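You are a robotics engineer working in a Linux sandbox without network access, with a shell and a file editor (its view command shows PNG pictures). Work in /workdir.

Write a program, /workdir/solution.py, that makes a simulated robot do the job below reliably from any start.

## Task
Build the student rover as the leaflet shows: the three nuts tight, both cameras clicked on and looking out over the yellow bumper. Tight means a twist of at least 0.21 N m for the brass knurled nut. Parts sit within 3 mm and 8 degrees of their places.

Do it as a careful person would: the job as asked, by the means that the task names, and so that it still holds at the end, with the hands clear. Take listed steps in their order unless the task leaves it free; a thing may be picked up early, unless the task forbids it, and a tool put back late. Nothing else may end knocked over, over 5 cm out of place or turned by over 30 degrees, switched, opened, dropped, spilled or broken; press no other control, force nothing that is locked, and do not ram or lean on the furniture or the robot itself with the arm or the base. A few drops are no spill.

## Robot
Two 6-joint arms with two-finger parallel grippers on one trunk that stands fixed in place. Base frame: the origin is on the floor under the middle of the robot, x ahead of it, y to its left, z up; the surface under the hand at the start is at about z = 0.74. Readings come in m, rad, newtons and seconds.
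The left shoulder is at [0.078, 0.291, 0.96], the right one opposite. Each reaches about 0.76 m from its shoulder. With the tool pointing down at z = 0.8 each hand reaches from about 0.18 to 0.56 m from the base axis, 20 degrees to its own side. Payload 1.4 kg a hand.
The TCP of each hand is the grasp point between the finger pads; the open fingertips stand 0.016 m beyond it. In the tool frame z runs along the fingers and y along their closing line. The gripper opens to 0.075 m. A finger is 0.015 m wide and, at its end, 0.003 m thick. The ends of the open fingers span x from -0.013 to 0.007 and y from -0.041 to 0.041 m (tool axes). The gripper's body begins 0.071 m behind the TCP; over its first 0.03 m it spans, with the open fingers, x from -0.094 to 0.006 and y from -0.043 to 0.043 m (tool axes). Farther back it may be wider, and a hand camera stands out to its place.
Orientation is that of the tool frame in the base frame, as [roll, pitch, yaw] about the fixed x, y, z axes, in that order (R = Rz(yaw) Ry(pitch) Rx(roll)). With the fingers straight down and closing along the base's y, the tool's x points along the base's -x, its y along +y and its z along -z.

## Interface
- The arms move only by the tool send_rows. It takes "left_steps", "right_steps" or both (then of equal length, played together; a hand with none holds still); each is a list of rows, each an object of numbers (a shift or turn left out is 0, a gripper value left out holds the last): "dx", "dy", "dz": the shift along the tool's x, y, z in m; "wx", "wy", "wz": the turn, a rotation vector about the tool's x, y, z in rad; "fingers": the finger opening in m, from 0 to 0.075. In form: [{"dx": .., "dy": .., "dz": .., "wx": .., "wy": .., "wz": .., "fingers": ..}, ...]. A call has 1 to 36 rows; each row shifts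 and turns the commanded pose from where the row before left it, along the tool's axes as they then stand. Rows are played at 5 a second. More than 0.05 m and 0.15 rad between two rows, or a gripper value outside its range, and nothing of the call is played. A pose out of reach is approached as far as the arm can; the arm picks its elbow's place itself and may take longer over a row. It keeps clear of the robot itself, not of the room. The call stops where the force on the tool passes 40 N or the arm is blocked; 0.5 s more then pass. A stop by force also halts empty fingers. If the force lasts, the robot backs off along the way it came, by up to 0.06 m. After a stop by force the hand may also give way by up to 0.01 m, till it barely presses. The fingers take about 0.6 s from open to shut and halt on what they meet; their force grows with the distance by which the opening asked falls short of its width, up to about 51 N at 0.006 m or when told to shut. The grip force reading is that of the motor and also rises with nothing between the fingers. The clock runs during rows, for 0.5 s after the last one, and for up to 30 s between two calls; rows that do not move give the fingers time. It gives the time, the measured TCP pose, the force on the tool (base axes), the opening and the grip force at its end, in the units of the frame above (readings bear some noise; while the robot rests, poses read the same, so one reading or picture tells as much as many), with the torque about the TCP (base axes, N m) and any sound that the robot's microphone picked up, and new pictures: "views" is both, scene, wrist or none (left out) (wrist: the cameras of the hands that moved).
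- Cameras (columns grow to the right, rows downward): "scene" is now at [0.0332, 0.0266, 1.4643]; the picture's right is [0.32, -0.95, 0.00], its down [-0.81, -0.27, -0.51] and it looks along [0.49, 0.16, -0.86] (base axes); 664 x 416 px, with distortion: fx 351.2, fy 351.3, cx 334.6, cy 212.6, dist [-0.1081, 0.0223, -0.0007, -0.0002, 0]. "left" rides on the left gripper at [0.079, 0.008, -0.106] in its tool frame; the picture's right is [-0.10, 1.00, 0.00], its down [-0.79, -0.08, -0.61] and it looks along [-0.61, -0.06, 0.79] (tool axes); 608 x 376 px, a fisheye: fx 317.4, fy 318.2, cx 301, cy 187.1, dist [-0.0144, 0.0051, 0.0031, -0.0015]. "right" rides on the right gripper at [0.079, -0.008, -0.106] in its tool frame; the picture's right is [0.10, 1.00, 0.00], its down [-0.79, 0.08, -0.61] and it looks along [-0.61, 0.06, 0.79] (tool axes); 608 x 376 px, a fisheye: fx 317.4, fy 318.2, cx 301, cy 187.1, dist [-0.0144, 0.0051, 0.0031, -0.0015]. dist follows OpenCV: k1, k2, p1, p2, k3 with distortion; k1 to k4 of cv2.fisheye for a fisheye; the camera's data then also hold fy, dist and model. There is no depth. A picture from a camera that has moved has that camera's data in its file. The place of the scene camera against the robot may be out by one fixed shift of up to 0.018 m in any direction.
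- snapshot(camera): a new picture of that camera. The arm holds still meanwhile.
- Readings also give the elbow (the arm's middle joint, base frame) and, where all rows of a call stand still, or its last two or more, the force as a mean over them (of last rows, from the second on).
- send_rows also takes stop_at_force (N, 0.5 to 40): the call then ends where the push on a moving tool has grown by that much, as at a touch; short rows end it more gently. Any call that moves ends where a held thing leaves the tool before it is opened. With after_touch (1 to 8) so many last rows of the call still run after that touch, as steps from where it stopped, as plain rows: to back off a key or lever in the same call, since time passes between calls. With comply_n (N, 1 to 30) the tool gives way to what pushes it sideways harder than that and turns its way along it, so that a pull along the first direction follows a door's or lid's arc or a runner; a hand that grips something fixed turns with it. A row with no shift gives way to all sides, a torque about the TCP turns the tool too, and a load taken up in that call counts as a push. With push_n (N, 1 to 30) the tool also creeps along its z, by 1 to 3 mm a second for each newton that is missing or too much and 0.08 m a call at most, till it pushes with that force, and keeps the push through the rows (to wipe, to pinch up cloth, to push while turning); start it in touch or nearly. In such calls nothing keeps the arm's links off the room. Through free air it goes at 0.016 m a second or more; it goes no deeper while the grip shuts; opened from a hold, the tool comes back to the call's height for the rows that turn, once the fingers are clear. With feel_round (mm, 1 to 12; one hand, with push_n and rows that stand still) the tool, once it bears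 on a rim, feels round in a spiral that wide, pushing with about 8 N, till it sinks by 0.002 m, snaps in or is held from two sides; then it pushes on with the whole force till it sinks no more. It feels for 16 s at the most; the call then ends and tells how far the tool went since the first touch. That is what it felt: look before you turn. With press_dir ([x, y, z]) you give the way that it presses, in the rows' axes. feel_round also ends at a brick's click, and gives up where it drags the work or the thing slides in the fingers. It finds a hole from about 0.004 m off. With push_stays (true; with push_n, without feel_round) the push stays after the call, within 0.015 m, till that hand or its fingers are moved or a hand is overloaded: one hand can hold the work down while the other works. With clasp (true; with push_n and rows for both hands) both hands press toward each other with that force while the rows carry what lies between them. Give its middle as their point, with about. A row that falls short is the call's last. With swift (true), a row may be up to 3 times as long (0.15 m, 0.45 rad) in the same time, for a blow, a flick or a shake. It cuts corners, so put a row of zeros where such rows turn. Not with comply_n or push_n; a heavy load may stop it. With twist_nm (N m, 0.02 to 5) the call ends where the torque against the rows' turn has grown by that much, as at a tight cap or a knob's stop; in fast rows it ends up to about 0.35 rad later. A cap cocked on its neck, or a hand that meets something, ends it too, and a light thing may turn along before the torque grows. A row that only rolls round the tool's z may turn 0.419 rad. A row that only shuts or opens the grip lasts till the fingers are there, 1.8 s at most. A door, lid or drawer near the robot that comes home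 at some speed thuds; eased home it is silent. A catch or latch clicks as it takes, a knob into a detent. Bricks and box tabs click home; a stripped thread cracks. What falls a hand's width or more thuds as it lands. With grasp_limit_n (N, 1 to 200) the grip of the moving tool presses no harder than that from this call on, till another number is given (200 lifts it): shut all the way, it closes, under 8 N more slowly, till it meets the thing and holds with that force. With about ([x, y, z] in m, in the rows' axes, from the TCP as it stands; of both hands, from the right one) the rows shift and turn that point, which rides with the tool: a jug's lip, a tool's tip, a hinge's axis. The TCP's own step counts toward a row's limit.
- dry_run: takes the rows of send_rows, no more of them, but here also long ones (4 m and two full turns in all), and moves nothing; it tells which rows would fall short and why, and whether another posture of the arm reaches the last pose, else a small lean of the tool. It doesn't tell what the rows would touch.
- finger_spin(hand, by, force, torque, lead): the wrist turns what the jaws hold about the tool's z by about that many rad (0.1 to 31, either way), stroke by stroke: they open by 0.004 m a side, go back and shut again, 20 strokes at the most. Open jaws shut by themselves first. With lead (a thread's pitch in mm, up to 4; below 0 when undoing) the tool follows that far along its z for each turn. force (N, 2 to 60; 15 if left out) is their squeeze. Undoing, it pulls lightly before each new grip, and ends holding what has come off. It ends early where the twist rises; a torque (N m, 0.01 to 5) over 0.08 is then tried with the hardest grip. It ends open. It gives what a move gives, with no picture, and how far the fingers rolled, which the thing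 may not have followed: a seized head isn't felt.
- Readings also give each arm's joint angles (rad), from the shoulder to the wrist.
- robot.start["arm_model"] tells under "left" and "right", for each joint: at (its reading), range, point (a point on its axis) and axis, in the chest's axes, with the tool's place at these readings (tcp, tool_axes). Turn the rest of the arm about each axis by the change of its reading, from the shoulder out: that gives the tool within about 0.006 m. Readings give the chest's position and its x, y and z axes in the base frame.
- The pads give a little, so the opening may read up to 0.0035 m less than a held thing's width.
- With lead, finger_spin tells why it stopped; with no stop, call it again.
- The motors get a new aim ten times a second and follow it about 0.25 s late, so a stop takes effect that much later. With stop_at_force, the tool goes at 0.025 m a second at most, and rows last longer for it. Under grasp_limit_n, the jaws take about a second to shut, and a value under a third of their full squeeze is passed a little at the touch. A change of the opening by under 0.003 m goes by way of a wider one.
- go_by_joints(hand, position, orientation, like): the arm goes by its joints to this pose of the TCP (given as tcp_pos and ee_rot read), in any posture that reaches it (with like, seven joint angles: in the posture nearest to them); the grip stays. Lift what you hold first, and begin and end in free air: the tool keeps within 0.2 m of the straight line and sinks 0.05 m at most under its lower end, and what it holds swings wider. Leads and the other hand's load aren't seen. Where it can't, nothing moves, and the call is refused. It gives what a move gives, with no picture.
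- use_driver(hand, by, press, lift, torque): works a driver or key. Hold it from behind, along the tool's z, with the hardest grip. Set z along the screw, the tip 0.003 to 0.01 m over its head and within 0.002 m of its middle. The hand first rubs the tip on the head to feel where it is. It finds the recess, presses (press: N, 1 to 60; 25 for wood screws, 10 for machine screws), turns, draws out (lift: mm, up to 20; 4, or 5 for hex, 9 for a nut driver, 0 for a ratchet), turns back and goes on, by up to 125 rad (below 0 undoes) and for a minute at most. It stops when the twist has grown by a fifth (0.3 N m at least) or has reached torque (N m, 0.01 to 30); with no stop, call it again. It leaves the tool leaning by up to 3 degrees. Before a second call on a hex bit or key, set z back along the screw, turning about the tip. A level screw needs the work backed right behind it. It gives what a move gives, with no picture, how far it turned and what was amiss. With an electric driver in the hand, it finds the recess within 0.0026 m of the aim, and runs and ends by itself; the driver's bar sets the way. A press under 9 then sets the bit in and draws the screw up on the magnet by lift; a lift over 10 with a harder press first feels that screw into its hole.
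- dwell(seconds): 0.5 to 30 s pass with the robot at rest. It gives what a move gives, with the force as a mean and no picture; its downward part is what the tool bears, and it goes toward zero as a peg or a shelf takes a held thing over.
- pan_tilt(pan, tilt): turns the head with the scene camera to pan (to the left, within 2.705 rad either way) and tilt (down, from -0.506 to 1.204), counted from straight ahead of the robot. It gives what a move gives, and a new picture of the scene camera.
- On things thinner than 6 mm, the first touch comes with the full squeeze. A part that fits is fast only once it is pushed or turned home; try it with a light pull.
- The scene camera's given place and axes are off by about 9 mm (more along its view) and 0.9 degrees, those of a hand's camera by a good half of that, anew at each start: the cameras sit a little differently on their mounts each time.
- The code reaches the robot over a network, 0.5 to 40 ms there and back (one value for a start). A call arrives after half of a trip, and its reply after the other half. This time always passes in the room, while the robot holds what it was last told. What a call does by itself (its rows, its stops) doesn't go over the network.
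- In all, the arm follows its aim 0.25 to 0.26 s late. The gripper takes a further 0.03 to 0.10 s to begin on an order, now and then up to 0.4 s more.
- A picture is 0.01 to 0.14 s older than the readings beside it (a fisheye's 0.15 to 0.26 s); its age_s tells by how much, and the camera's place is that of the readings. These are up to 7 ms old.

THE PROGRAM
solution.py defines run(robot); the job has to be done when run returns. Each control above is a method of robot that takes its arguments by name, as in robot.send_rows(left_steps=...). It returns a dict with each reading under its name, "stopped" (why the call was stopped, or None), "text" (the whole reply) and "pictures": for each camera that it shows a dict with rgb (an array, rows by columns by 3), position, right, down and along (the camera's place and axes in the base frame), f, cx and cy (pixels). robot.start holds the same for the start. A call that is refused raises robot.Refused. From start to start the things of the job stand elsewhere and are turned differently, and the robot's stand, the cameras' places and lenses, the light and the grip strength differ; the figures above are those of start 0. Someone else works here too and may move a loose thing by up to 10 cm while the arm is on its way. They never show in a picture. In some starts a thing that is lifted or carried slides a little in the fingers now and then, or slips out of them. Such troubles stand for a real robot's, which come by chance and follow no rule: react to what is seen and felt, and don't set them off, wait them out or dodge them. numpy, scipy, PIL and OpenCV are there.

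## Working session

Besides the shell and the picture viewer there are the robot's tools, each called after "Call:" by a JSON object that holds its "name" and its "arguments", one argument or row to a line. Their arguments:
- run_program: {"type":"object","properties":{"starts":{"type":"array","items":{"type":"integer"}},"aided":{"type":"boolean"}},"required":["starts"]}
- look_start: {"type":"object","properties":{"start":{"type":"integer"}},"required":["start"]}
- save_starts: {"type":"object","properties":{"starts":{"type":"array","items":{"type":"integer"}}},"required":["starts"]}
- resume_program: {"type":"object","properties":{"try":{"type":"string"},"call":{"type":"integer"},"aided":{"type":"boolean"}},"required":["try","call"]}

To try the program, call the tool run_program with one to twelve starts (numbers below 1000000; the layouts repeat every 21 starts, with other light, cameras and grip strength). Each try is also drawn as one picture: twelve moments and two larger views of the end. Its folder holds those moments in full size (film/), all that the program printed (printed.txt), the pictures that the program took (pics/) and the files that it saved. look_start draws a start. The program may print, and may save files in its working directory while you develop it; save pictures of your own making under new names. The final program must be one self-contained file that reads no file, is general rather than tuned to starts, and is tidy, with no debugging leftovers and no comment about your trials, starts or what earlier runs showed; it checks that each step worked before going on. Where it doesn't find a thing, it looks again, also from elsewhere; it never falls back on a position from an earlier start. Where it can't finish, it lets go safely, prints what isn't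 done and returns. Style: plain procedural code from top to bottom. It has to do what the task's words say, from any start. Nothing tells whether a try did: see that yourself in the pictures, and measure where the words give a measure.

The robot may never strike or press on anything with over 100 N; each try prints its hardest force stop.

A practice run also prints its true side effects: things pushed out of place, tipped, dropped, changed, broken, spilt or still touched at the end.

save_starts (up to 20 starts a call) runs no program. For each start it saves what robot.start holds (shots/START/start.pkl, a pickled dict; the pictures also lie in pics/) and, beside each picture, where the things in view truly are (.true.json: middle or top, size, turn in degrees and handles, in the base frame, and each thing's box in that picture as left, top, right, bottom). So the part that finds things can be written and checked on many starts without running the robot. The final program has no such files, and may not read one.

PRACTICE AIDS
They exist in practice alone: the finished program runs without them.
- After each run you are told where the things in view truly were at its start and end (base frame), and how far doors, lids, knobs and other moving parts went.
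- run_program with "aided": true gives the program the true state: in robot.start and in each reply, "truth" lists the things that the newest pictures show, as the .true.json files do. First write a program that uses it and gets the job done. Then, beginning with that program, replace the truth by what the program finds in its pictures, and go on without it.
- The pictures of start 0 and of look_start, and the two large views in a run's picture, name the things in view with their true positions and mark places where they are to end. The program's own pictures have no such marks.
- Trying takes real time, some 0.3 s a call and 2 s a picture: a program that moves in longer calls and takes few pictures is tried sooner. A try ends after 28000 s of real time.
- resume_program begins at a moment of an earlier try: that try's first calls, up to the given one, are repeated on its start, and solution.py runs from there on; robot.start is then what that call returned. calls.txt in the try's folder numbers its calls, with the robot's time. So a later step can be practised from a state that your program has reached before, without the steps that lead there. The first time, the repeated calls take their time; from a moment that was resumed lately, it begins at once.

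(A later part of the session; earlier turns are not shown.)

```bash
cd /workdir && cat src/e_move.py src/f_look.py
```

```text
# ---------------------------------------------------------------- moving
# The joints stick, so the arms are steered joint by joint, with each command leading its joint by the friction.

LIVE = {}  # the robot, and its newest readings
AIM = {}  # the joint angles that each arm was last told
LEAD = {hand: np.outer((-1, 1), (3.5, 18, 14, 14, 12, 12)) * 1e-3 for hand in HANDS}  # going down, going up
KICK = {hand: np.outer((1, 1), (12, 38, 25, 20, 16, 16)) * 1e-3 for hand in HANDS}  # a pulse that just frees a joint
DRIFT = {hand: np.zeros(6) for hand in HANDS}  # where the tool was last seen, against the arm model
OPEN = 0.075


def read_tool(hand):
    return pose(Rotation.from_euler('xyz', LIVE[hand + '_ee_rot']).as_matrix(), LIVE[hand + '_tcp_pos'])


def joints(hand):
    return solve(hand, read_tool(hand))


def opening(hand):
    return LIVE[hand + '_width']


def held(hand):
    return next((name for name in things(hand) if kind_of(name) in PARTS), None)


def take_in(reply):
    """Note the readings; return the pictures as views."""
    LIVE.update(reply)
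    for hand in HANDS:
        POSE[hand] = moved(tool_at(hand, joints(hand)), DRIFT[hand])
        for side, sign in (('+', 1), ('-', -1)):
            attach(f'finger{side}#{hand}', hand, shift(y=sign * opening(hand) / 2 / MM))
    return [as_view(picture, camera) for camera, picture in (reply.get('pictures') or {}).items()]


def snap(camera):
    return as_view(LIVE['robot'].snapshot(camera=camera)['pictures'][camera], camera)


def play(hand, aims, fingers=None, rest=0, **options):
    """Command these joint angles in turn, then stand still for some rows."""
    rows, T = [], links(hand, AIM[hand])[0]
    for aim in aims:
        x = gap(T, links(hand, aim)[0])
        for q in np.linspace(AIM[hand], aim, 2 + int(max(norm(x[:3]) / .045, norm(x[3:]) / .14)))[1:]:
            T, before = links(hand, q)[0], T
            rows.append(dict(zip(('dx', 'dy', 'dz', 'wx', 'wy', 'wz'), twist(inv(before) @ T).tolist())))
        AIM[hand] = aim
    rows += [{} for _ in range(rest)]
    if fingers is not None:
        rows[0]['fingers'] = float(np.clip(fingers, 0, OPEN))
    for first in range(0, len(rows), 36):
        take_in(LIVE['robot'].send_rows(**{hand + '_steps': rows[first:first + 36]}, **options))
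        if LIVE['stopped']:
            AIM[hand] = joints(hand)
            raise Trouble(f'the {hand} arm stopped: {LIVE["stopped"]}')


def slack(hand):
    """The aim at which the arm stays where it is and gives way alike to all sides."""
    return joints(hand) + LEAD[hand].mean(0)


def steer(hand, path, free_air=True, **options):
    """Make the joints follow a path; in free air, learn their friction from where they end."""
    last, travel, aims = joints(hand), np.zeros(6), []
    for q in path:
        step = np.where(np.abs(q - last) > .002, q - last, 0)
        last, travel = last + step, np.where(step * travel < 0, step, travel + step)
        aims.append(q + np.choose(np.sign(travel).astype(int) + 1, (LEAD[hand][0], LEAD[hand].mean(0), LEAD[hand][1])))
    play(hand, aims, **options)
    if free_air:
        for j in np.flatnonzero(np.abs(travel) > .04):
            LEAD[hand][int(travel[j] > 0), j] += .25 * np.clip(path[-1][j] - joints(hand)[j], -.012, .012)


def reach_for(hand, T, exact=True):
    return joints_for(hand, moved(T, -DRIFT[hand]), exact)


def raised(T, height):
    return pose(None, (0, 0, height)) @ T


def eased(length):
    """Shares of a way that is so many rows long, slowing down at the end."""
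    steps = np.r_[.6, np.ones(int(length)), .5, .25]
    return np.cumsum(steps) / steps.sum()


def line(hand, A, B, pace=.02):
    x = gap(A, B)
    path = [reach_for(hand, moved(A, x * share)) for share in eased(max(norm(x[:3]), .25 * norm(x[3:])) / pace)]
    if min(map(leeway, path)) < 0:
        raise Trouble(f'the {hand} arm cannot reach {B[:3, 3].round(3)}')
    return path


def slide(hand, T, pace=.02, **options):
    steer(hand, line(hand, POSE[hand], T, pace), **options)


def trim(hand, goal, point, tolerance, tries=4, loose_shoulder=0.0):
    """Tap the joints toward the angles goal, till the tool is within tolerance (mm, degrees) at point."""
    for count in range(tries):
        q = joints(hand)
        _, places, axes = links(hand, q)
        J = np.vstack([np.cross(axes, point - places).T, axes.T])
        spread = np.linalg.inv(within(*tolerance)) + np.outer(J[:, 1], J[:, 1]) * loose_shoulder ** 2
        W = J.T @ np.linalg.solve(spread, J)
        best = (goal - q) @ W @ (goal - q) - 1, None
        for used in itertools.chain(*(itertools.combinations(range(6), n) for n in range(1, 7))):
            used, step = list(used), np.zeros(6)
            noise = W.diagonal()[used] * np.array([1, 2, 1.5, 1, 1, 1])[used] ** 2
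            step[used] = np.linalg.solve(W[np.ix_(used, used)] + np.diag(noise) * .15 ** 2, W[used] @ (goal - q))
            left = goal - q - step
            cost = left @ W @ left + noise @ (.0005 ** 2 + (.15 * step[used]) ** 2)
            best = min(best, (cost, step), key=lambda one: one[0])
        step = best[1]
        if step is None:
            return count
        way, rest = (step > 0).astype(int), slack(hand)
        gain = np.array([.6, .8, .7, .5, .45, .5])
        play(hand, [rest, rest + np.sign(step) * KICK[hand][way, range(6)] + step / gain, rest + step])
        short = (step - joints(hand) + q) * np.sign(step)
        KICK[hand][way, range(6)] += np.clip(.6 * short / gain / (1 + np.abs(step) / .01), -.004, .004)
    return tries


# ---------------------------------------------------------------- keeping clear

def obstacles(hand, but=()):
    return np.vstack([carry(place(name), SKIN[kind_of(name)]) for name in things()
                      if hand not in chain(name) and name not in but])


def hand_points(width):
    """The hand's surface in the tool's axes, less the very ends of the fingers."""
    points = np.vstack([SKIN['finger+'][::2] + (0, width / 2, 0), SKIN['finger-'][::2] - (0, width / 2, 0),
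                        SKIN['palm'][::2], SKIN['stalk']])
    return points[points[:, 2] < 4 * MM]


def clearance(tree, T, points):
    points = carry(T, points)
    return min(tree.query(points, distance_upper_bound=.03)[0].min(), points[:, 2].min() - TABLE, .03)


def overhead(hand, T, height):
    """Joint angles with the tool over T at this height, drawn in and pitched up as far as the arm needs."""
    out = T[:3, 3] - FOOT[hand]
    out = np.append(out[:2], 0) / norm(out[:2])
    for step in range(30):
        x = np.r_[(0, 0, height - T[2, 3]) - out * .006 * step, np.cross(out, (0, 0, 1)) * .012 * step]
        q = reach_for(hand, moved(T, x), exact=False)
        if leeway(q) > .02 and q[2] > .6:
            break
    return q.clip(LOW + .02, HIGH - .02)


def travel(hand, T, **options):
    """Go up, across and down to T, as high as it takes to keep clear."""
    tree, points, load = cKDTree(obstacles(hand)), hand_points(OPEN)[::3], held(hand)
    if load:
        points = np.vstack([points, carry(POSE[load], SKIN[kind_of(load)][::1 + len(SKIN[kind_of(load)]) // 500])])
    start, best = POSE[hand], (-1, None)
    ends = [(end[:3, 3], clearance(tree, end, points)) for end in (start, T)]
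    DRIFT[hand] = DRIFT[hand] * (norm(gap(start, T)[:3]) < .08)
    if leeway(reach_for(hand, T)) < 0:
        raise Trouble(f'the {hand} arm cannot reach {T[:3, 3].round(3)}')
    for height in np.arange(min(start[2, 3], T[2, 3], 1.1), 1.17, .035):
        corners = [joints(hand)] + [overhead(hand, start, z) for z in np.arange(height, start[2, 3] + .001, -.04)[::-1]]
        corners += [overhead(hand, T, z) for z in np.arange(height, T[2, 3] + .001, -.04)] + [reach_for(hand, T)]
        hops = [gap(links(hand, a)[0], links(hand, b)[0]) for a, b in zip(corners, corners[1:])]
        run = np.cumsum([0] + [max(norm(x[:3]) / .035, norm(x[3:]) / .11) + 1e-6 for x in hops])
        path = np.array([np.interp(eased(run[-1]) * run[-1], run, column) for column in np.array(corners).T]).T
        margin = 1
        for q in np.vstack([path, (path[1:] + path[:-1]) / 2]):
            at = tool_at(hand, q)
            needed = min([.025] + [.6 * free + .25 * norm(at[:3, 3] - end) for end, free in ends])
            margin = min(margin, clearance(tree, at, points) - needed + .003)
            if margin < best[0]:
                break
        best = max(best, (margin, path), key=lambda one: one[0])
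        if margin >= 0:
            break
    steer(hand, best[1], **options)


def park(hand):
    T = standing(.44, .44, 0, 1.12) @ pointing(20, 50) if hand == 'left' else standing(.45, -.4, 0, 1.12) @ pointing(-14, 50)
    if norm(gap(POSE[hand], T)[:3]) > .03:
        travel(hand, T, rest=1)


# ---------------------------------------------------------------- looking and calibrating

SIGHTS = {hand: [] for hand in HANDS}  # joint readings, with where the tool was seen to be
TABLE_SPOTS = np.mgrid[.34:.7:.22, -.12:.7:.22].reshape(2, -1).T


def stated_pose(view):
    axes = np.array([view['right'], view['down'], view['along']]).T
    return pose(Rotation.from_matrix(axes).as_matrix(), view['position'])


def measure(views, roots, loose=None, guesses=40, doubt=(1.5, .35)):
    """Fit the hands that took the views, and the things on roots; loose gives more freedom to some frames."""
    hands = [PARENT[view['frame']] for view in views]
    free = {hand: within(*doubt) for hand in hands}
    free.update({root: flat(1.5, 1) for root in roots if PARENT.get(root) is None})
    free.update(loose or {})
    spread = fit(views, sorted({name for root in roots for name in things(root)}), free, guesses)
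    for hand in hands:
        DRIFT[hand] = gap(tool_at(hand, joints(hand)), POSE[hand])
    return spread


def neighbours(hand, count=6):
    return sorted(loose_things(), key=lambda name: norm(gap(POSE[hand], POSE[name])[:2]) - .15 * (name == 'base'))[:count]


def calibrate(hand):
    """Fit the arm's offsets to all that its camera has seen."""
    sights = SIGHTS[hand][:6] + SIGHTS[hand][6:][-14:]
    angles = [q + SAG * weight_torque(hand, q) for q, _ in sights]
    usual = np.array([10, 12, 12, 50, 40, 50, 12, 10, 6]) * 1e-3

    def misses(x):
        offsets = x * usual
        gaps = [gap(pose(None, offsets[6:]) @ links(hand, q + offsets[:6])[0], T) for q, (_, T) in zip(angles, sights)]
        return np.append(gaps / np.repeat([.001, .004], 3), x)

    BIAS[hand] = least_squares(misses, BIAS[hand] / usual, loss='soft_l1', f_scale=2, max_nfev=8).x * usual
    DRIFT[hand] = gap(tool_at(hand, joints(hand)), POSE[hand])


def take_bearings(hand, T):
    """Look from T and find from the things in view where the hand truly is."""
    travel(hand, T, rest=2)
    view, roots = snap(hand), loose_things()
    names = [name for root in roots for name in things(root)]
    before, camera, best = dict(POSE), place(view['frame']), (0, None)
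    for roll in (0, 4, -4):
        POSE.update(before)
        POSE[hand] = camera @ turn(z=roll) @ inv(POSE[view['frame']])
        for swing in sightings(view, names, 40 if SIGHTS[hand] else 90):
            POSE.update(before)
            POSE[hand] = camera @ turn(z=roll) @ inv(swing) @ inv(POSE[view['frame']])
            fit([view], names, {hand: within(12, 12, 6, 2, 2, 2)}, 12)
            measure([view], roots, {root: flat(4, 3) for root in roots if root != 'base'}, 12, (4, 1))
            best = max(best, (agreement([view], names), dict(POSE)), key=lambda one: one[0])
            if best[0] > .6:
                break
        if best[0] > .6:
            break
    POSE.update(best[1] if best[0] > .45 else before)
    DRIFT[hand] = np.zeros(6)
    if best[0] > .45:
        for root in roots:
            fit([view], things(root), {root: flat(4, 3)})
        if not SIGHTS['left']:
            correction = pose(None, gap(POSE[hand], before[hand])[:3] * (1, 1, 0))
            POSE.update({name: correction @ POSE[name] for name in roots + [hand, 'scene camera']})
        SIGHTS[hand].append((joints(hand), POSE[hand]))
        calibrate(hand)
    return best[0]


def survey(robot):
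    """Park the arms, calibrate cameras and arms, and find every part."""
    LIVE['robot'] = robot
    views = take_in(robot.start)
    for hand in HANDS:
        AIM[hand] = joints(hand)
        attach('palm#' + hand, hand, np.eye(4))
        attach('stalk#' + hand, hand, np.eye(4))
        view = next(view for view in views if view['frame'] == hand + ' camera')
        attach(view['frame'], hand, inv(read_tool(hand)) @ stated_pose(view))
    for hand in HANDS:
        park(hand)
        play(hand, [], fingers=OPEN, rest=1)
        view = snap(hand)
        fit([view], ['finger+#' + hand, 'finger-#' + hand], {view['frame']: within(5, 5, 8, .5, .5, .5)}, 100)
    scene = take_in(robot.pan_tilt(pan=.35, tilt=1.0))[0]
    POSE['scene camera'] = stated_pose(scene)
    for name in ('base', 'top deck', 'plywood deck', 'battery#0', 'battery#1', 'rack', 'crossbar', 'computer',
                 'black camera', 'nut#0', 'nut#1', 'nut#2', 'white camera'):
        POSE[name] = standing(0, 0)
        if name == 'rack':
            for i, y in enumerate((75, 25, -25)):
                attach(f'short post#{i}', name, shift(-26, y, 14))
                attach(f'long post#{i}', name, shift(26, y, 14))
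            for i, x in enumerate((-26, 26)):
                attach(f'mast#{i}', name, shift(x, -75, 2))
        if not find(scene, name, TABLE_SPOTS, .115):
            raise Trouble(f'the {kind_of(name)} was not found')
    for hand, root, outlooks in (
            ('left', 'base', ((-40, 0, 1.0, -5, 15), (-60, 170, .98, 10, 15), (-30, -120, .98, -30, 30), (-70, -220, .9, -40, 5))),
            ('right', 'rack', ((-130, 0, .96, 40, 20), (-130, 110, 1.0, 70, 35), (-170, -40, .88, 10, 10)))):
        for x, y, z, yaw, pitch in outlooks:
            take_bearings(hand, standing(*POSE[root][:2, 3], 0, z) @ shift(x, y) @ pointing(yaw, pitch))
        park(hand)
    fit([scene], [name for root in loose_things() for name in things(root)], {'scene camera': within(10, .7)})
```

```bash
cd /workdir && cat src/g_plan.py src/h_work.py dev/hooks.py dev/x1.py
```

```text
# ---------------------------------------------------------------- choosing grips

LOOSE, SQUARE = (.35, .35, 1.5, 1.5, 1.5, 15), (.35, .35, 1.5, 1, 1, .5)
# grips: where the TCP goes, the tool's headings and the part's width there
# entry: how high over its seat the part first meets the rover; tolerance: how well it is lined up there
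PARTS = {
    'short post': dict(grips=[((0, 0, 28), (0,), 15.6)], entry=116, tolerance=LOOSE),
    'long post': dict(grips=[((0, 0, 38), (0,), 15.6)], entry=70, tolerance=LOOSE),
    'mast': dict(grips=[((0, 0, 58), (0,), 12.6)], entry=12, tolerance=LOOSE),
    'nut': dict(grips=[((0, 0, 21), (0,), 27)], entry=9, tolerance=LOOSE),
    'battery': dict(grips=[((x, 0, 30), (0,), 34) for x in (-18, 0, 10, 18)] + [((0, 0, 30), (90, -90), 66)],
                    entry=10.6, tolerance=SQUARE),
    'computer': dict(grips=[((0, y, 30), (90, -90), 48) for y in (0, 15, -15)], entry=11, tolerance=SQUARE),
    'plywood deck': dict(grips=[((-7.5, 0, 24), (90, -90), 55)], entry=76, tolerance=(.35, .35, 1.5, .7, .7, .3)),
    'top deck': dict(grips=[((14, y, 25), range(-90, 91, 15), 20) for y in (40, -40)], entry=15,
                     tolerance=(.35, .35, 1.5, .7, .7, .3)),
    'black camera': dict(grips=[((0, 0, 25), (90, -90), 25)], entry=5.6, tolerance=SQUARE),
    'crossbar': dict(grips=[((0, 0, 19), (90, -90), 20), ((0, 0, 31), range(-45, 46, 15), 8)], entry=12, tolerance=SQUARE),
    'white camera': dict(grips=[((0, 0, 30), (0,), 40)], entry=8.4, tolerance=(.35, .35, 1.5, 1.5, 1.5, 1.5))}


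def spins(kind, T):
    return [T @ turn(z=angle) for angle in range(0, 360, 10 if kind in ROUND else 180 if kind in ('battery', 'crossbar') else 360)]


def grips(kind):
    """Each way to hold a part: how awkward it is, the tool's pose in the part's frame, and the width."""
    for point, headings, width in PARTS[kind]['grips']:
        for yaw, pitch in itertools.product(headings, range(0, 61, 5)):
            tips = shift(*point) @ shift(z=-10) @ pointing(yaw, pitch)
            yield (pitch / 45) ** 2 + hypot(*point[:2]) / 40 + (width > 60), tips @ shift(z=-10), width * MM


def gape(width):
    return min(OPEN, width + .024)


def easiest(hand, tools, rise, tree, points):
    """The cost and the index of that tool pose which the arm holds with most ease and room, and can rise from."""
    costs, best = [], (np.inf, None)
    for index, T in enumerate(tools):
        low = joints_for(hand, T, False)
        if leeway(low) > .08:
            margin = min(min(leeway(q), q[2] - .5) for q in (low, joints_for(hand, raised(T, rise), False)))
            if margin > .08:
                costs.append((3 * max(0, .35 - margin) + .5 * abs(low[4]) + .2 * abs(low[5]), index))
    for cost, index in sorted(costs):
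        if cost < best[0]:
            free = clearance(tree, tools[index], points)
            if free > .0035:
                best = min(best, (cost + (.008 / free) ** 2, index), key=lambda one: one[0])
    return best


def ways_to_put(hand, name, goal, entry=0):
    """For each grip: its cost with setting the part down at goal, and the part's pose there."""
    kind, points = kind_of(name), obstacles(hand, [name])
    if kind in ROUND:
        points = points[norm(points[:, :2] - goal[:2, 3], axis=1) > .006]
    tree, goals, drop = cKDTree(points), spins(kind, goal), .04 * (kind == 'short post')
    for awkward, grip, width in grips(kind):
        cost, index = easiest(hand, [raised(T, drop) @ grip for T in goals], entry * MM + .012 - drop, tree,
                              hand_points(width + .005))
        yield awkward + cost, goals[index or 0]


def best_grip(hand, name, start, ways):
    """The best way to take the part from start: cost, the tool's pose, the width, and the part's poses at both ends."""
    kind, best = kind_of(name), (np.inf,)
    tree, starts = cKDTree(obstacles(hand, [name])), spins(kind, start)
    for (putting, goal), (_, grip, width) in sorted(zip(ways, grips(kind)), key=lambda one: one[0][0]):
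        if putting < best[0]:
            cost, index = easiest(hand, [T @ grip for T in starts], .045, tree, hand_points(gape(width)))
            if putting + cost < best[0]:
                best = putting + cost, grip, width, starts[index], goal
    return best


STEPS = (
    [(f'short post#{i}', shift(*RODS[i], 55)) for i in range(3)]
    + [('battery#0', shift(-12, 32, 55)), ('battery#1', shift(-12, -32, 55)), ('plywood deck', shift(z=95))]
    + [(f'long post#{i}', shift(*RODS[i], 101)) for i in range(3)]
    + [('computer', shift(-7.5, 0, 101)), ('top deck', shift(z=156))]
    + [(f'nut#{i}', shift(*RODS[i], 162)) for i in range(3)]
    + [('black camera', shift(-43.6, 0, 162)), ('mast#0', shift(14, 40, 164)), ('mast#1', shift(14, -40, 164)),
       ('crossbar', shift(14, 0, 246)), ('white camera', shift(14, 0, 259.6))])


# ---------------------------------------------------------------- picking and putting

def root_of(name):
    return chain(name)[-1]


def pick(hand, name, grip, width, start):
    spin = inv(place(name)) @ start
    travel(hand, raised(start @ grip, .04), fingers=OPEN, rest=2)
    roots = neighbours(hand)
    for height in (.022, 0):
        view = snap(hand)
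        measure([view], roots)
        fit([view], things(root_of(name)), {root_of(name): flat(6, 4)})
        measure([view], roots, guesses=0)
        note('pick look', name, agreement([view], [name]), DRIFT[hand] * 1e3)
        T = raised(place(name) @ spin @ grip, height)
        slide(hand, T, .012, fingers=OPEN if height else gape(width), rest=1)
        trim(hand, reach_for(hand, T), T[:3, 3], (1.5, 1.5, 4, 3, 3, 4) if height else (.8, .8, 1.2, 1.2, 1.2, 3))
    note('at grip', gap(T, POSE[hand]) * 1e3)
    play(hand, [slack(hand)], fingers=width + .003, rest=1)
    play(hand, [], fingers=0, rest=4)
    view = snap(hand)
    attach(name, None)
    measure([view], set(roots + [name]), {name: within(1.5, 1.5, .1, .7, .7, 3)})
    note('gripped', opening(hand) * 1e3, LIVE[hand + '_gripper_force'], agreement([view], [name]), twist(inv(spin @ grip) @ inv(place(name)) @ POSE[hand]) * 1e3)
    attach('grip#' + hand, hand, shift(z=8))
    attach(name, 'grip#' + hand)
    POSE[name] = POSE[name] @ spin
    slide(hand, raised(POSE[hand], .04), .012, free_air=False)


def in_hand(hand, name):
    return inv(POSE[hand]) @ place(name)


def look_at_load(hand, name, roots):
    POSE['grip#' + hand] = shift(z=8)
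    views = [snap(hand)] + [snap(other) for other in LIVE.get('watching', ())]
    measure(views, roots + [name], {'grip#' + hand: within(.7, .3, .7, .5, 1, .5)})
    note('load', agreement(views, [name]), agreement(views, ['base']), twist(shift(z=-8) @ POSE['grip#' + hand]) * 1e3)
    return views


def let_go(hand, name, width, parent):
    play(hand, [slack(hand)], rest=1)
    play(hand, [], fingers=min(OPEN, width + .012), rest=3)
    attach(name, parent)


def put(hand, name, goal, width):
    part, seat = PARTS[kind_of(name)], inv(place('base')) @ goal

    def tool(height):
        return place('base') @ seat @ shift(z=height) @ inv(in_hand(hand, name))

    def off():
        return gap(place('base') @ seat @ shift(z=part['entry']), place(name)) * 1e3

    travel(hand, tool(part['entry'] + 14), rest=2)
    if OBSERVE:
        travel('right', standing(*POSE['base'][:2, 3], 0, .97) @ shift(-90, -230) @ pointing(66, 35), rest=1)
        LIVE['watching'] = ['right']
    for attempt in range(4):
        for count in range(7):
            look_at_load(hand, name, ['base'])
            touch = reach_for(hand, tool(part['entry']))
            down = np.eye(6)[1] * MM / (norm((goal[:3, 3] - FOOT[hand])[:2]) - .02)
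            note('hover', count, off(), (touch - 5 * down - joints(hand)) * 1e3)
            if count == 0:
                steer(hand, [joints(hand) * (1 - s) + (touch - 6 * down) * s for s in eased(1)])
            if trim(hand, touch - 5 * down, place(name)[:3, 3], part['tolerance'], 3, .005) == 0 and count:
                break
            play(hand, [], rest=1)
        start = joints(hand)
        start[1] = touch[1]
        path = [start + down * mm for mm in (-2, 0, 2)]
        T = moved(tool_at(hand, path[-1]), DRIFT[hand])
        steer(hand, path + line(hand, T, raised(T, -.009), .005), free_air=False, rest=2)
        note('engage', off(), LIVE[hand + '_contact_force'])
        look_at_load(hand, name, ['base'])
        note('ENGAGE', name, attempt, off())
        if off()[2] < -4 or kind_of(name) == 'nut':
            break
        slide(hand, tool(part['entry'] + 12), .008, free_air=False, rest=2)
    else:
        raise Trouble('did not go in')
    if kind_of(name) == 'nut':
        return
    lowest = max(0, 171 - 55 - in_hand(hand, name)[2, 3] / MM - 52 / -POSE[hand][2, 2]) if kind_of(name) == 'short post' else -2
    slide(hand, tool(lowest), .008, free_air=False, rest=2)
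    note('down', off(), LIVE[hand + '_contact_force'], LIVE.get('sound'))
    look_at_load(hand, name, ['base'])
    let_go(hand, name, width, 'base')
    POSE[name] = seat
    slide(hand, raised(POSE[hand], .03) @ shift(z=-15), .012, free_air=False, rest=1)
    views = [snap(hand)] + [snap(other) for other in LIVE.get('watching', ())]
    measure(views, ['base'], {name: within(1, 1, 3, 1, 1, 1)})
    note('SEATED', name, agreement(views, [name]), twist(inv(seat) @ POSE[name]) * 1e3)
    POSE[name] = seat
    LIVE['watching'] = []
    park('right')


def set_down(hand, name, spot, width):
    travel(hand, raised(spot @ inv(in_hand(hand, name)), .025), rest=2)
    look_at_load(hand, name, neighbours(hand))
    slide(hand, raised(spot @ inv(in_hand(hand, name)), -.003), .008, free_air=False)
    let_go(hand, name, width, None)
    POSE[name] = standing(*POSE[name][:2, 3], heading(POSE[name]))
    slide(hand, raised(POSE[hand], .04), .012, free_air=False)


def bring_near(name, ways):
    """Move a part to a free spot from which the left hand can take it to its place."""
    kind, tree = kind_of(name), cKDTree(np.vstack([carry(place(other), SKIN[kind_of(other)])[:, :2] for other in loose_things() if other != name]))
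    spots = [standing(x, y, yaw) for x in np.arange(.31, .47, .03) for y in np.arange(-.08, .5, .03) for yaw in range(-90, 91, 30)]
    spots = [T for T in spots if tree.query(carry(T, SKIN[kind][::5])[:, :2])[0].min() > .022]
    spots.sort(key=lambda T: norm(T[:2, 3] - (.35, .12)) + abs(heading(T) + 30) / 2000)
    best, count = (np.inf,), 0
    for T in spots:
        onward = best_grip('left', name, T, ways)[0]
        for hand in HANDS if onward < best[0] else ():
            way = best_grip(hand, name, place(name), list(ways_to_put(hand, name, T, 20)))
            if onward + way[0] < best[0]:
                best = onward + way[0], hand, way
        count += best[0] < np.inf
        if count > 8:
            break
    _, hand, (_, grip, width, start, spot) = best
    note('bring', name, hand, best[0], 180 - lean(grip), spot[:2, 3], heading(spot))
    park(HANDS[hand == 'left'])
    pick(hand, name, grip, width, start)
    set_down(hand, name, spot, width)
    park('right')


def install(name, seat):
    ways = list(ways_to_put('left', name, place('base') @ seat, PARTS[kind_of(name)]['entry']))
    if best_grip('left', name, place(name), ways)[0] > min(way[0] for way in ways) + 3:
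        bring_near(name, ways)
    cost, grip, width, start, goal = best_grip('left', name, place(name), ways)
    note('PLAN', name, cost, 180 - lean(grip), heading(start @ grip @ turn(y=180)), heading(goal @ grip @ turn(y=180)))
    pick('left', name, grip, width, start)
    checkpoint('picked ' + name)
    put('left', name, goal, width)
    checkpoint('put ' + name)

# ---- dev hooks
import pickle, time, traceback
REC=[]
def _state(): return dict(POSE=dict(POSE),PARENT=dict(PARENT),BIAS=dict(BIAS),DRIFT=dict(DRIFT),LIVE={k:v for k,v in LIVE.items() if k not in('robot','pictures','truth','arm_model')})
def _thin(v):
    d={k:x for k,x in v.items() if k not in('rgb','smooth')}; d['sum']=int(np.asarray(v['rgb'],np.int64).sum()); return d
def note(*a):
    s=' '.join(str(np.round(x,2)) if isinstance(x,(float,np.ndarray,np.floating)) else str(x) for x in a)
    REC.append(dict(what='note',text=s,t=LIVE.get('time_s'),call=_calls[0]))
_calls=[0]
_as_view=as_view
def as_view(p,c):
    v=_as_view(p,c); v['call']=_calls[0]; return v
class _Robot:
    def __init__(s,r): s._r=r; s.start=r.start; s.Refused=r.Refused
    def __getattr__(s,n):
        def f(**k):
            _calls[0]+=1; r=getattr(s._r,n)(**k)
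            if n!='snapshot': REC.append(dict(what='call',name=n,call=_calls[0],opts={a:b for a,b in k.items() if 'steps' not in a},aim=dict(AIM),reply={a:b for a,b in r.items() if a!='pictures'}))
            elif 'truth' in r: REC.append(dict(what='truth',truth=r['truth'],call=_calls[0]))
            return r
        return f
def _wrap(n,views=False):
    f=globals()[n]
    def g(*a,**k):
        e=dict(what=n,args=(([_thin(v) for v in a[0]],)+a[1:] if views else a),kw=k,before=_state(),call=_calls[0],t=LIVE.get('time_s'))
        try:
            e['result']=f(*a,**k); return e['result']
        finally:
            e['after']=_state(); REC.append(e)
    globals()[n]=g
_wrap('measure',True); _wrap('take_bearings'); _wrap('steer'); _wrap('trim')
_SAVE=('POSE','PARENT','BIAS','DRIFT','AIM','LEAD','KICK','SIGHTS')
def checkpoint(tag):
    import copy
    REC.append(dict(what='check',tag=tag,call=_calls[0],state=copy.deepcopy({k:globals()[k] for k in _SAVE}))); note('CHECK',tag,'cpu',round(time.process_time()),'real',round(time.time()-_t0))
def restore(robot,st):
    for k,v in st.items(): globals()[k].clear(); globals()[k].update(v)
    LIVE['robot']=robot; take_in(robot.start)
def run(robot):
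    global _t0
    _t0=time.time(); np.set_printoptions(suppress=True,linewidth=200,precision=2)
    try: experiment(_Robot(robot))
    except BaseException: note(traceback.format_exc()); print(traceback.format_exc()[-500:])
    checkpoint('end'); pickle.dump(REC,open('rec.pkl','wb'))
OBSERVE=True
def experiment(robot):
    survey(robot); checkpoint('survey')
    for name,seat in STEPS[:12]: install(name,seat)
```

```bash
cd /workdir && cat dev/t2.py dev/n.py dev/v.py && ls runs/011_start3 runs/011_start3/film && ls runs/011_start3/pics | wc -l && head -c 3000 shots/0/pics/*scene*.true.json; ls shots/0 shots/0/pics pics
```

```text
# offline tools on top of src/
import glob,pickle,time,json,sys,os
for _f in sorted(glob.glob('/workdir/src/*.py')): exec(compile(open(_f).read(),_f,'exec'))
np.set_printoptions(suppress=True,linewidth=200,precision=2)
def mont(ims,n,out='/tmp/m.png',s=1):
    ims=[cv2.resize(np.ascontiguousarray(i),None,fx=s,fy=s,interpolation=cv2.INTER_CUBIC if s>1 else cv2.INTER_AREA) for i in ims]
    H=max(i.shape[0] for i in ims);W=max(i.shape[1] for i in ims)
    ims=[np.pad(i,((0,H-i.shape[0]),(0,W-i.shape[1]),(0,0))) for i in ims]
    while len(ims)%n: ims.append(ims[0]*0)
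    cv2.imwrite(out,np.vstack([np.hstack(ims[i:i+n]) for i in range(0,len(ims),n)])[:,:,::-1])
def lab(im,t):
    im=np.ascontiguousarray(im).copy(); cv2.putText(im,str(t),(5,18),0,.55,(255,0,255),2); return im
def overlay(view,names,s=3,crop=True,gam=.7,pad=15,draw=True):
    im=cv2.resize((255*(view['rgb']/255.)**gam).astype(np.uint8),None,fx=s,fy=s,interpolation=cv2.INTER_CUBIC)
    E=edges(view,names)
    if E:
        w,c=match(view,E,2); k=(c*np.exp(-w**2/2)).argmax(1); w,c=w[range(len(k)),k],c[range(len(k)),k]
        if draw:
          for uv,ww,cc in zip(E['uv'],w,c):
            cv2.circle(im,tuple((((uv+.5)*s-.5)*16).round().astype(int)),12,(0,255,0) if cc>.2 and abs(ww)<.8 else (255,0,0),-1,cv2.LINE_AA,4)
    if crop is True and E:
        a=(np.maximum(E['uv'].min(0)-pad,0)*s).astype(int); b=((E['uv'].max(0)+pad)*s).astype(int); im=im[a[1]:b[1],a[0]:b[0]]
    elif crop is not False and crop is not True:
        uv=project(view,carry(inv(place(view['frame'])),crop)); a=(np.maximum(uv-pad,0)*s).astype(int); b=(np.maximum(uv+pad,5)*s).astype(int); im=im[a[1]:b[1],a[0]:b[0]]
        if im.size==0: im=np.zeros((9,9,3),np.uint8)
    return im[::-1,::-1] if view['model']=='fisheye' else im
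def scat(series,title='',W=300,H=260,xl=None,yl=None):
    im=np.full((H,W,3),255,np.uint8); al=np.vstack([np.c_[x,y] for x,y in series])
    xl=xl or (al[:,0].min(),al[:,0].max()); yl=yl or (al[:,1].min(),al[:,1].max())
    f=lambda x,y:(int(10+(x-xl[0])/(xl[1]-xl[0]+1e-9)*(W-20)),int(H-20-(y-yl[0])/(yl[1]-yl[0]+1e-9)*(H-40)))
    cv2.line(im,f(xl[0],0),f(xl[1],0),(180,)*3);cv2.line(im,f(0,yl[0]),f(0,yl[1]),(180,)*3)
    for (x,y),c in zip(series,[(255,0,0),(0,0,255),(0,160,0),(200,120,0),(160,0,160),(0,160,160)]*5):
        for a,b in zip(x,y): cv2.circle(im,f(a,b),2,c,-1)
    cv2.putText(im,f'{title} x{xl[0]:.3g}..{xl[1]:.3g} y{yl[0]:.3g}..{yl[1]:.3g}',(2,12),0,.4,(0,0,0)); im[:,-1]=0; im[-1]=0
    return im
def given(p): return pose(Rotation.from_matrix(np.array([p['right'],p['down'],p['along']]).T).as_matrix(),p['position'])
KIND={'round drive base':'base','blue battery pack':'battery','short black post':'short post','long silver post':'long post','plywood deck':'plywood deck','mini computer':'computer','black top deck':'top deck','mast rod':'mast','red crossbar':'crossbar','brass knurled nut':'nut'}
def truth_poses(truth):
    return [(KIND.get(t['name'],t['name']),standing(*t['centre'][:2],t.get('yaw',-90)+90,t['foot_top_z'][0])@shift(-4.5 if 'deck' in t['name'] else 0)) for t in truth]
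def rundir(n,st=None): return sorted(glob.glob(f'/workdir/runs/{n:03d}_start{"*" if st is None else st}'),key=lambda d:int(d.split('start')[-1].split('_')[0]))
def rec(d):
    R=pickle.load(open(d+'/rec.pkl','rb'))
    for e in R: e['dir']=d
    return R
def setstate(s):
    for k,v in s.items(): globals()[k].clear(); globals()[k].update(v)
def fatten(v,d):
    cam=v['frame'].split()[0]; fs=glob.glob(f'{d}/pics/*_{cam}.png'); off=_OFF.get(d,0)
    for f in sorted(fs,key=lambda f:abs(int(os.path.basename(f).split('_')[0])-v['call']-off)):
        im=cv2.imread(f)[...,::-1]
        if int(im.astype(np.int64).sum())==v['sum']:
            _OFF[d]=int(os.path.basename(f).split('_')[0])-v['call']; return as_view(dict(v,rgb=im),cam)
_OFF={}
def views_of(e): return [fatten(v,e['dir']) for v in e['args'][0]]
def notes(d,pat=''):
    for e in rec(d):
        if e['what']=='note' and pat in e['text']: print(e['call'],e['t'],e['text'])
def note(*a): print(*a)
U=np.array([1e3]*3+[57.3]*3)
exec(open('/workdir/dev/t2.py').read())
import re
n,st=int(sys.argv[1]),int(sys.argv[2]); a,b=(int(sys.argv[4]),int(sys.argv[5])) if len(sys.argv)>4 else (0,1e9)
for e in rec(rundir(n,st)[0]):
    if e['what']=='note' and re.search(sys.argv[3],e['text']) and a<=e['call']<=b: print(e['call'],re.sub(r'\[ ','[',re.sub(' +',' ',re.sub(r'\[[^\]]*\]',lambda m:re.sub(r'(\.\d)\d',r'\1',m.group(0)),e['text']))))
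# v.py run start calls... : overlays of measure calls
exec(open('/workdir/dev/t2.py').read())
import re
a=[x for x in sys.argv[1:] if '=' not in x]; o=dict(s=2,pad=110,n=4,draw=1,pre=0,gam=.7); o.update({x.split('=')[0]:eval(x.split('=')[1]) for x in sys.argv if '=' in x})
ims=[]; n,st=int(a[0]),int(a[1]); R=rec(rundir(n,st)[0])
if os.path.exists('/tmp/m.png'): os.remove('/tmp/m.png')
for c in a[2:]:
    if ':' in c: st,c=c.split(':'); R=rec(rundir(n,int(st))[0])
    e=[e for e in R if e['what']=='measure' and e['call']<=int(c)][-1]; setstate(e['before' if o['pre'] else 'after'])
    V=views_of(e); h=V[0]['frame'].split()[0]
    for k,v in enumerate(V):
        z=1 if k==0 else 2
        ims.append(lab(overlay(v,[n for r in e['args'][1] for n in things(r)],o['s']*z,carry(POSE[h],(0,0,.015)) if o['pad'] and h in POSE else False,pad=o['pad']/z,draw=o['draw'],gam=o['gam']),e['call']))
mont(ims,o['n'])
runs/011_start3:
calls.txt
film
film.png
pics
printed.txt
rec.pkl
solution.py

runs/011_start3/film:
00_0s.png
01_30s.png
02_70s.png
03_94s.png
04_122s.png
05_153s.png
06_212s.png
07_270s.png
08_338s.png
09_420s.png
10_583s.png
11_651s.png
466
{"time_s": 0.0, "things": [{"name": "round drive base", "centre": [0.482, 0.208, 0.826], "size": [0.22, 0.22, 0.171], "yaw": -79.0, "tilt": 0, "foot_top_z": [0.74, 0.911], "box": [281, 149, 370, 222]}, {"name": "blue battery pack", "centre": [0.465, 0.041, 0.755], "size": [0.034, 0.066, 0.03], "yaw": -93.0, "tilt": 0, "foot_top_z": [0.74, 0.77], "box": [377, 191, 400, 223]}, {"name": "blue battery pack", "centre": [0.438, -0.038, 0.755], "size": [0.034, 0.066, 0.03], "yaw": -93.0, "tilt": 0, "foot_top_z": [0.74, 0.77], "box": [407, 209, 431, 242]}, {"name": "short black post", "centre": [0.534, 0.02, 0.774], "size": [0.016, 0.016, 0.04],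 "yaw": -90.0, "tilt": 0, "foot_top_z": [0.754, 0.794], "box": [400, 174, 409, 189]}, {"name": "long silver post", "centre": [0.586, 0.02, 0.782], "size": [0.016, 0.016, 0.055], "yaw": -90.0, "tilt": 0, "foot_top_z": [0.754, 0.809], "box": [405, 154, 416, 172]}, {"name": "short black post", "centre": [0.534, -0.03, 0.774], "size": [0.016, 0.016, 0.04], "yaw": -90.0, "tilt": 0, "foot_top_z": [0.754, 0.794], "box": [420, 179, 431, 194]}, {"name": "long silver post", "centre": [0.586, -0.03, 0.782], "size": [0.016, 0.016, 0.055], "yaw": -90.0, "tilt": 0, "foot_top_z": [0.754, 0.809], "box": [425, 158, 436, 178]}, {"name": "short black post", "centre": [0.534, -0.08, 0.774], "size": [0.016, 0.016, 0.04], "yaw": -90.0, "tilt": 0, "foot_top_z": [0.754, 0.794], "box": [441, 184, 452, 200]}, {"name": "long silver post", "centre": [0.586, -0.08, 0.782], "size": [0.016, 0.016, 0.055], "yaw": -90.0, "tilt": 0, "foot_top_z": [0.754, 0.809], "box": [445, 163, 457, 182]}, {"name": "plywood deck", "centre": [0.345, 0.503, 0.748], "size": [0.188, 0.14, 0.017], "yaw": -95.0, "tilt": 0, "foot_top_z": [0.74, 0.757], "box": [157, 175, 225, 233]}, {"name": "mini computer", "centre": [0.453, -0.135, 0.754], "size": [0.074, 0.048, 0.028], "yaw": -92.0, "tilt": 0, "foot_top_z": [0.74, 0.768], "box": [443, 216, 481, 247]}, {"name": "black top deck", "centre": [0.541, 0.499, 0.75], "size": [0.188, 0.14, 0.02], "yaw": -104.0, "tilt": 0, "foot_top_z": [0.74, 0.76], "box": [193, 122, 257, 171]}, {"name": "mast rod", "centre": [0.534, -0.13, 0.789], "size": [0.013, 0.013, 0.094], "yaw": -90.0, "tilt": 0, "foot_top_z": [0.742, 0.836]}, {"name": "mast rod", "centre": [0.586, -0.13, 0.789], "size": [0.013, 0.013, 0.094], "yaw": -90.0, "tilt": 0, "foot_top_z": [0.742, 0.836]}, {"name": "red crossbar", "centre":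 [0.293, 0.306, 0.751], "size": [0.104, 0.02, 0.022], "yaw": -94.0, "tilt": 0, "foot_top_z": [0.74, 0.762], "box": [234, 229, 277, 252]}, {"name": "brass knurled nut", "centre": [0.307, 0.05, 0.748], "size": [0.028, 0.028, 0.016], "yaw": -177.0, "tilt": 0, "foot_top_z": [0.74, 0.756], "box": [360, 260, 373, 275]}]}pics:

shots/0:
pics
start.pkl

shots/0/pics:
000_left.json
000_left.png
000_left.true.json
000_right.json
000_right.png
000_right.true.json
000_scene.json
000_scene.png
000_scene.true.json
```

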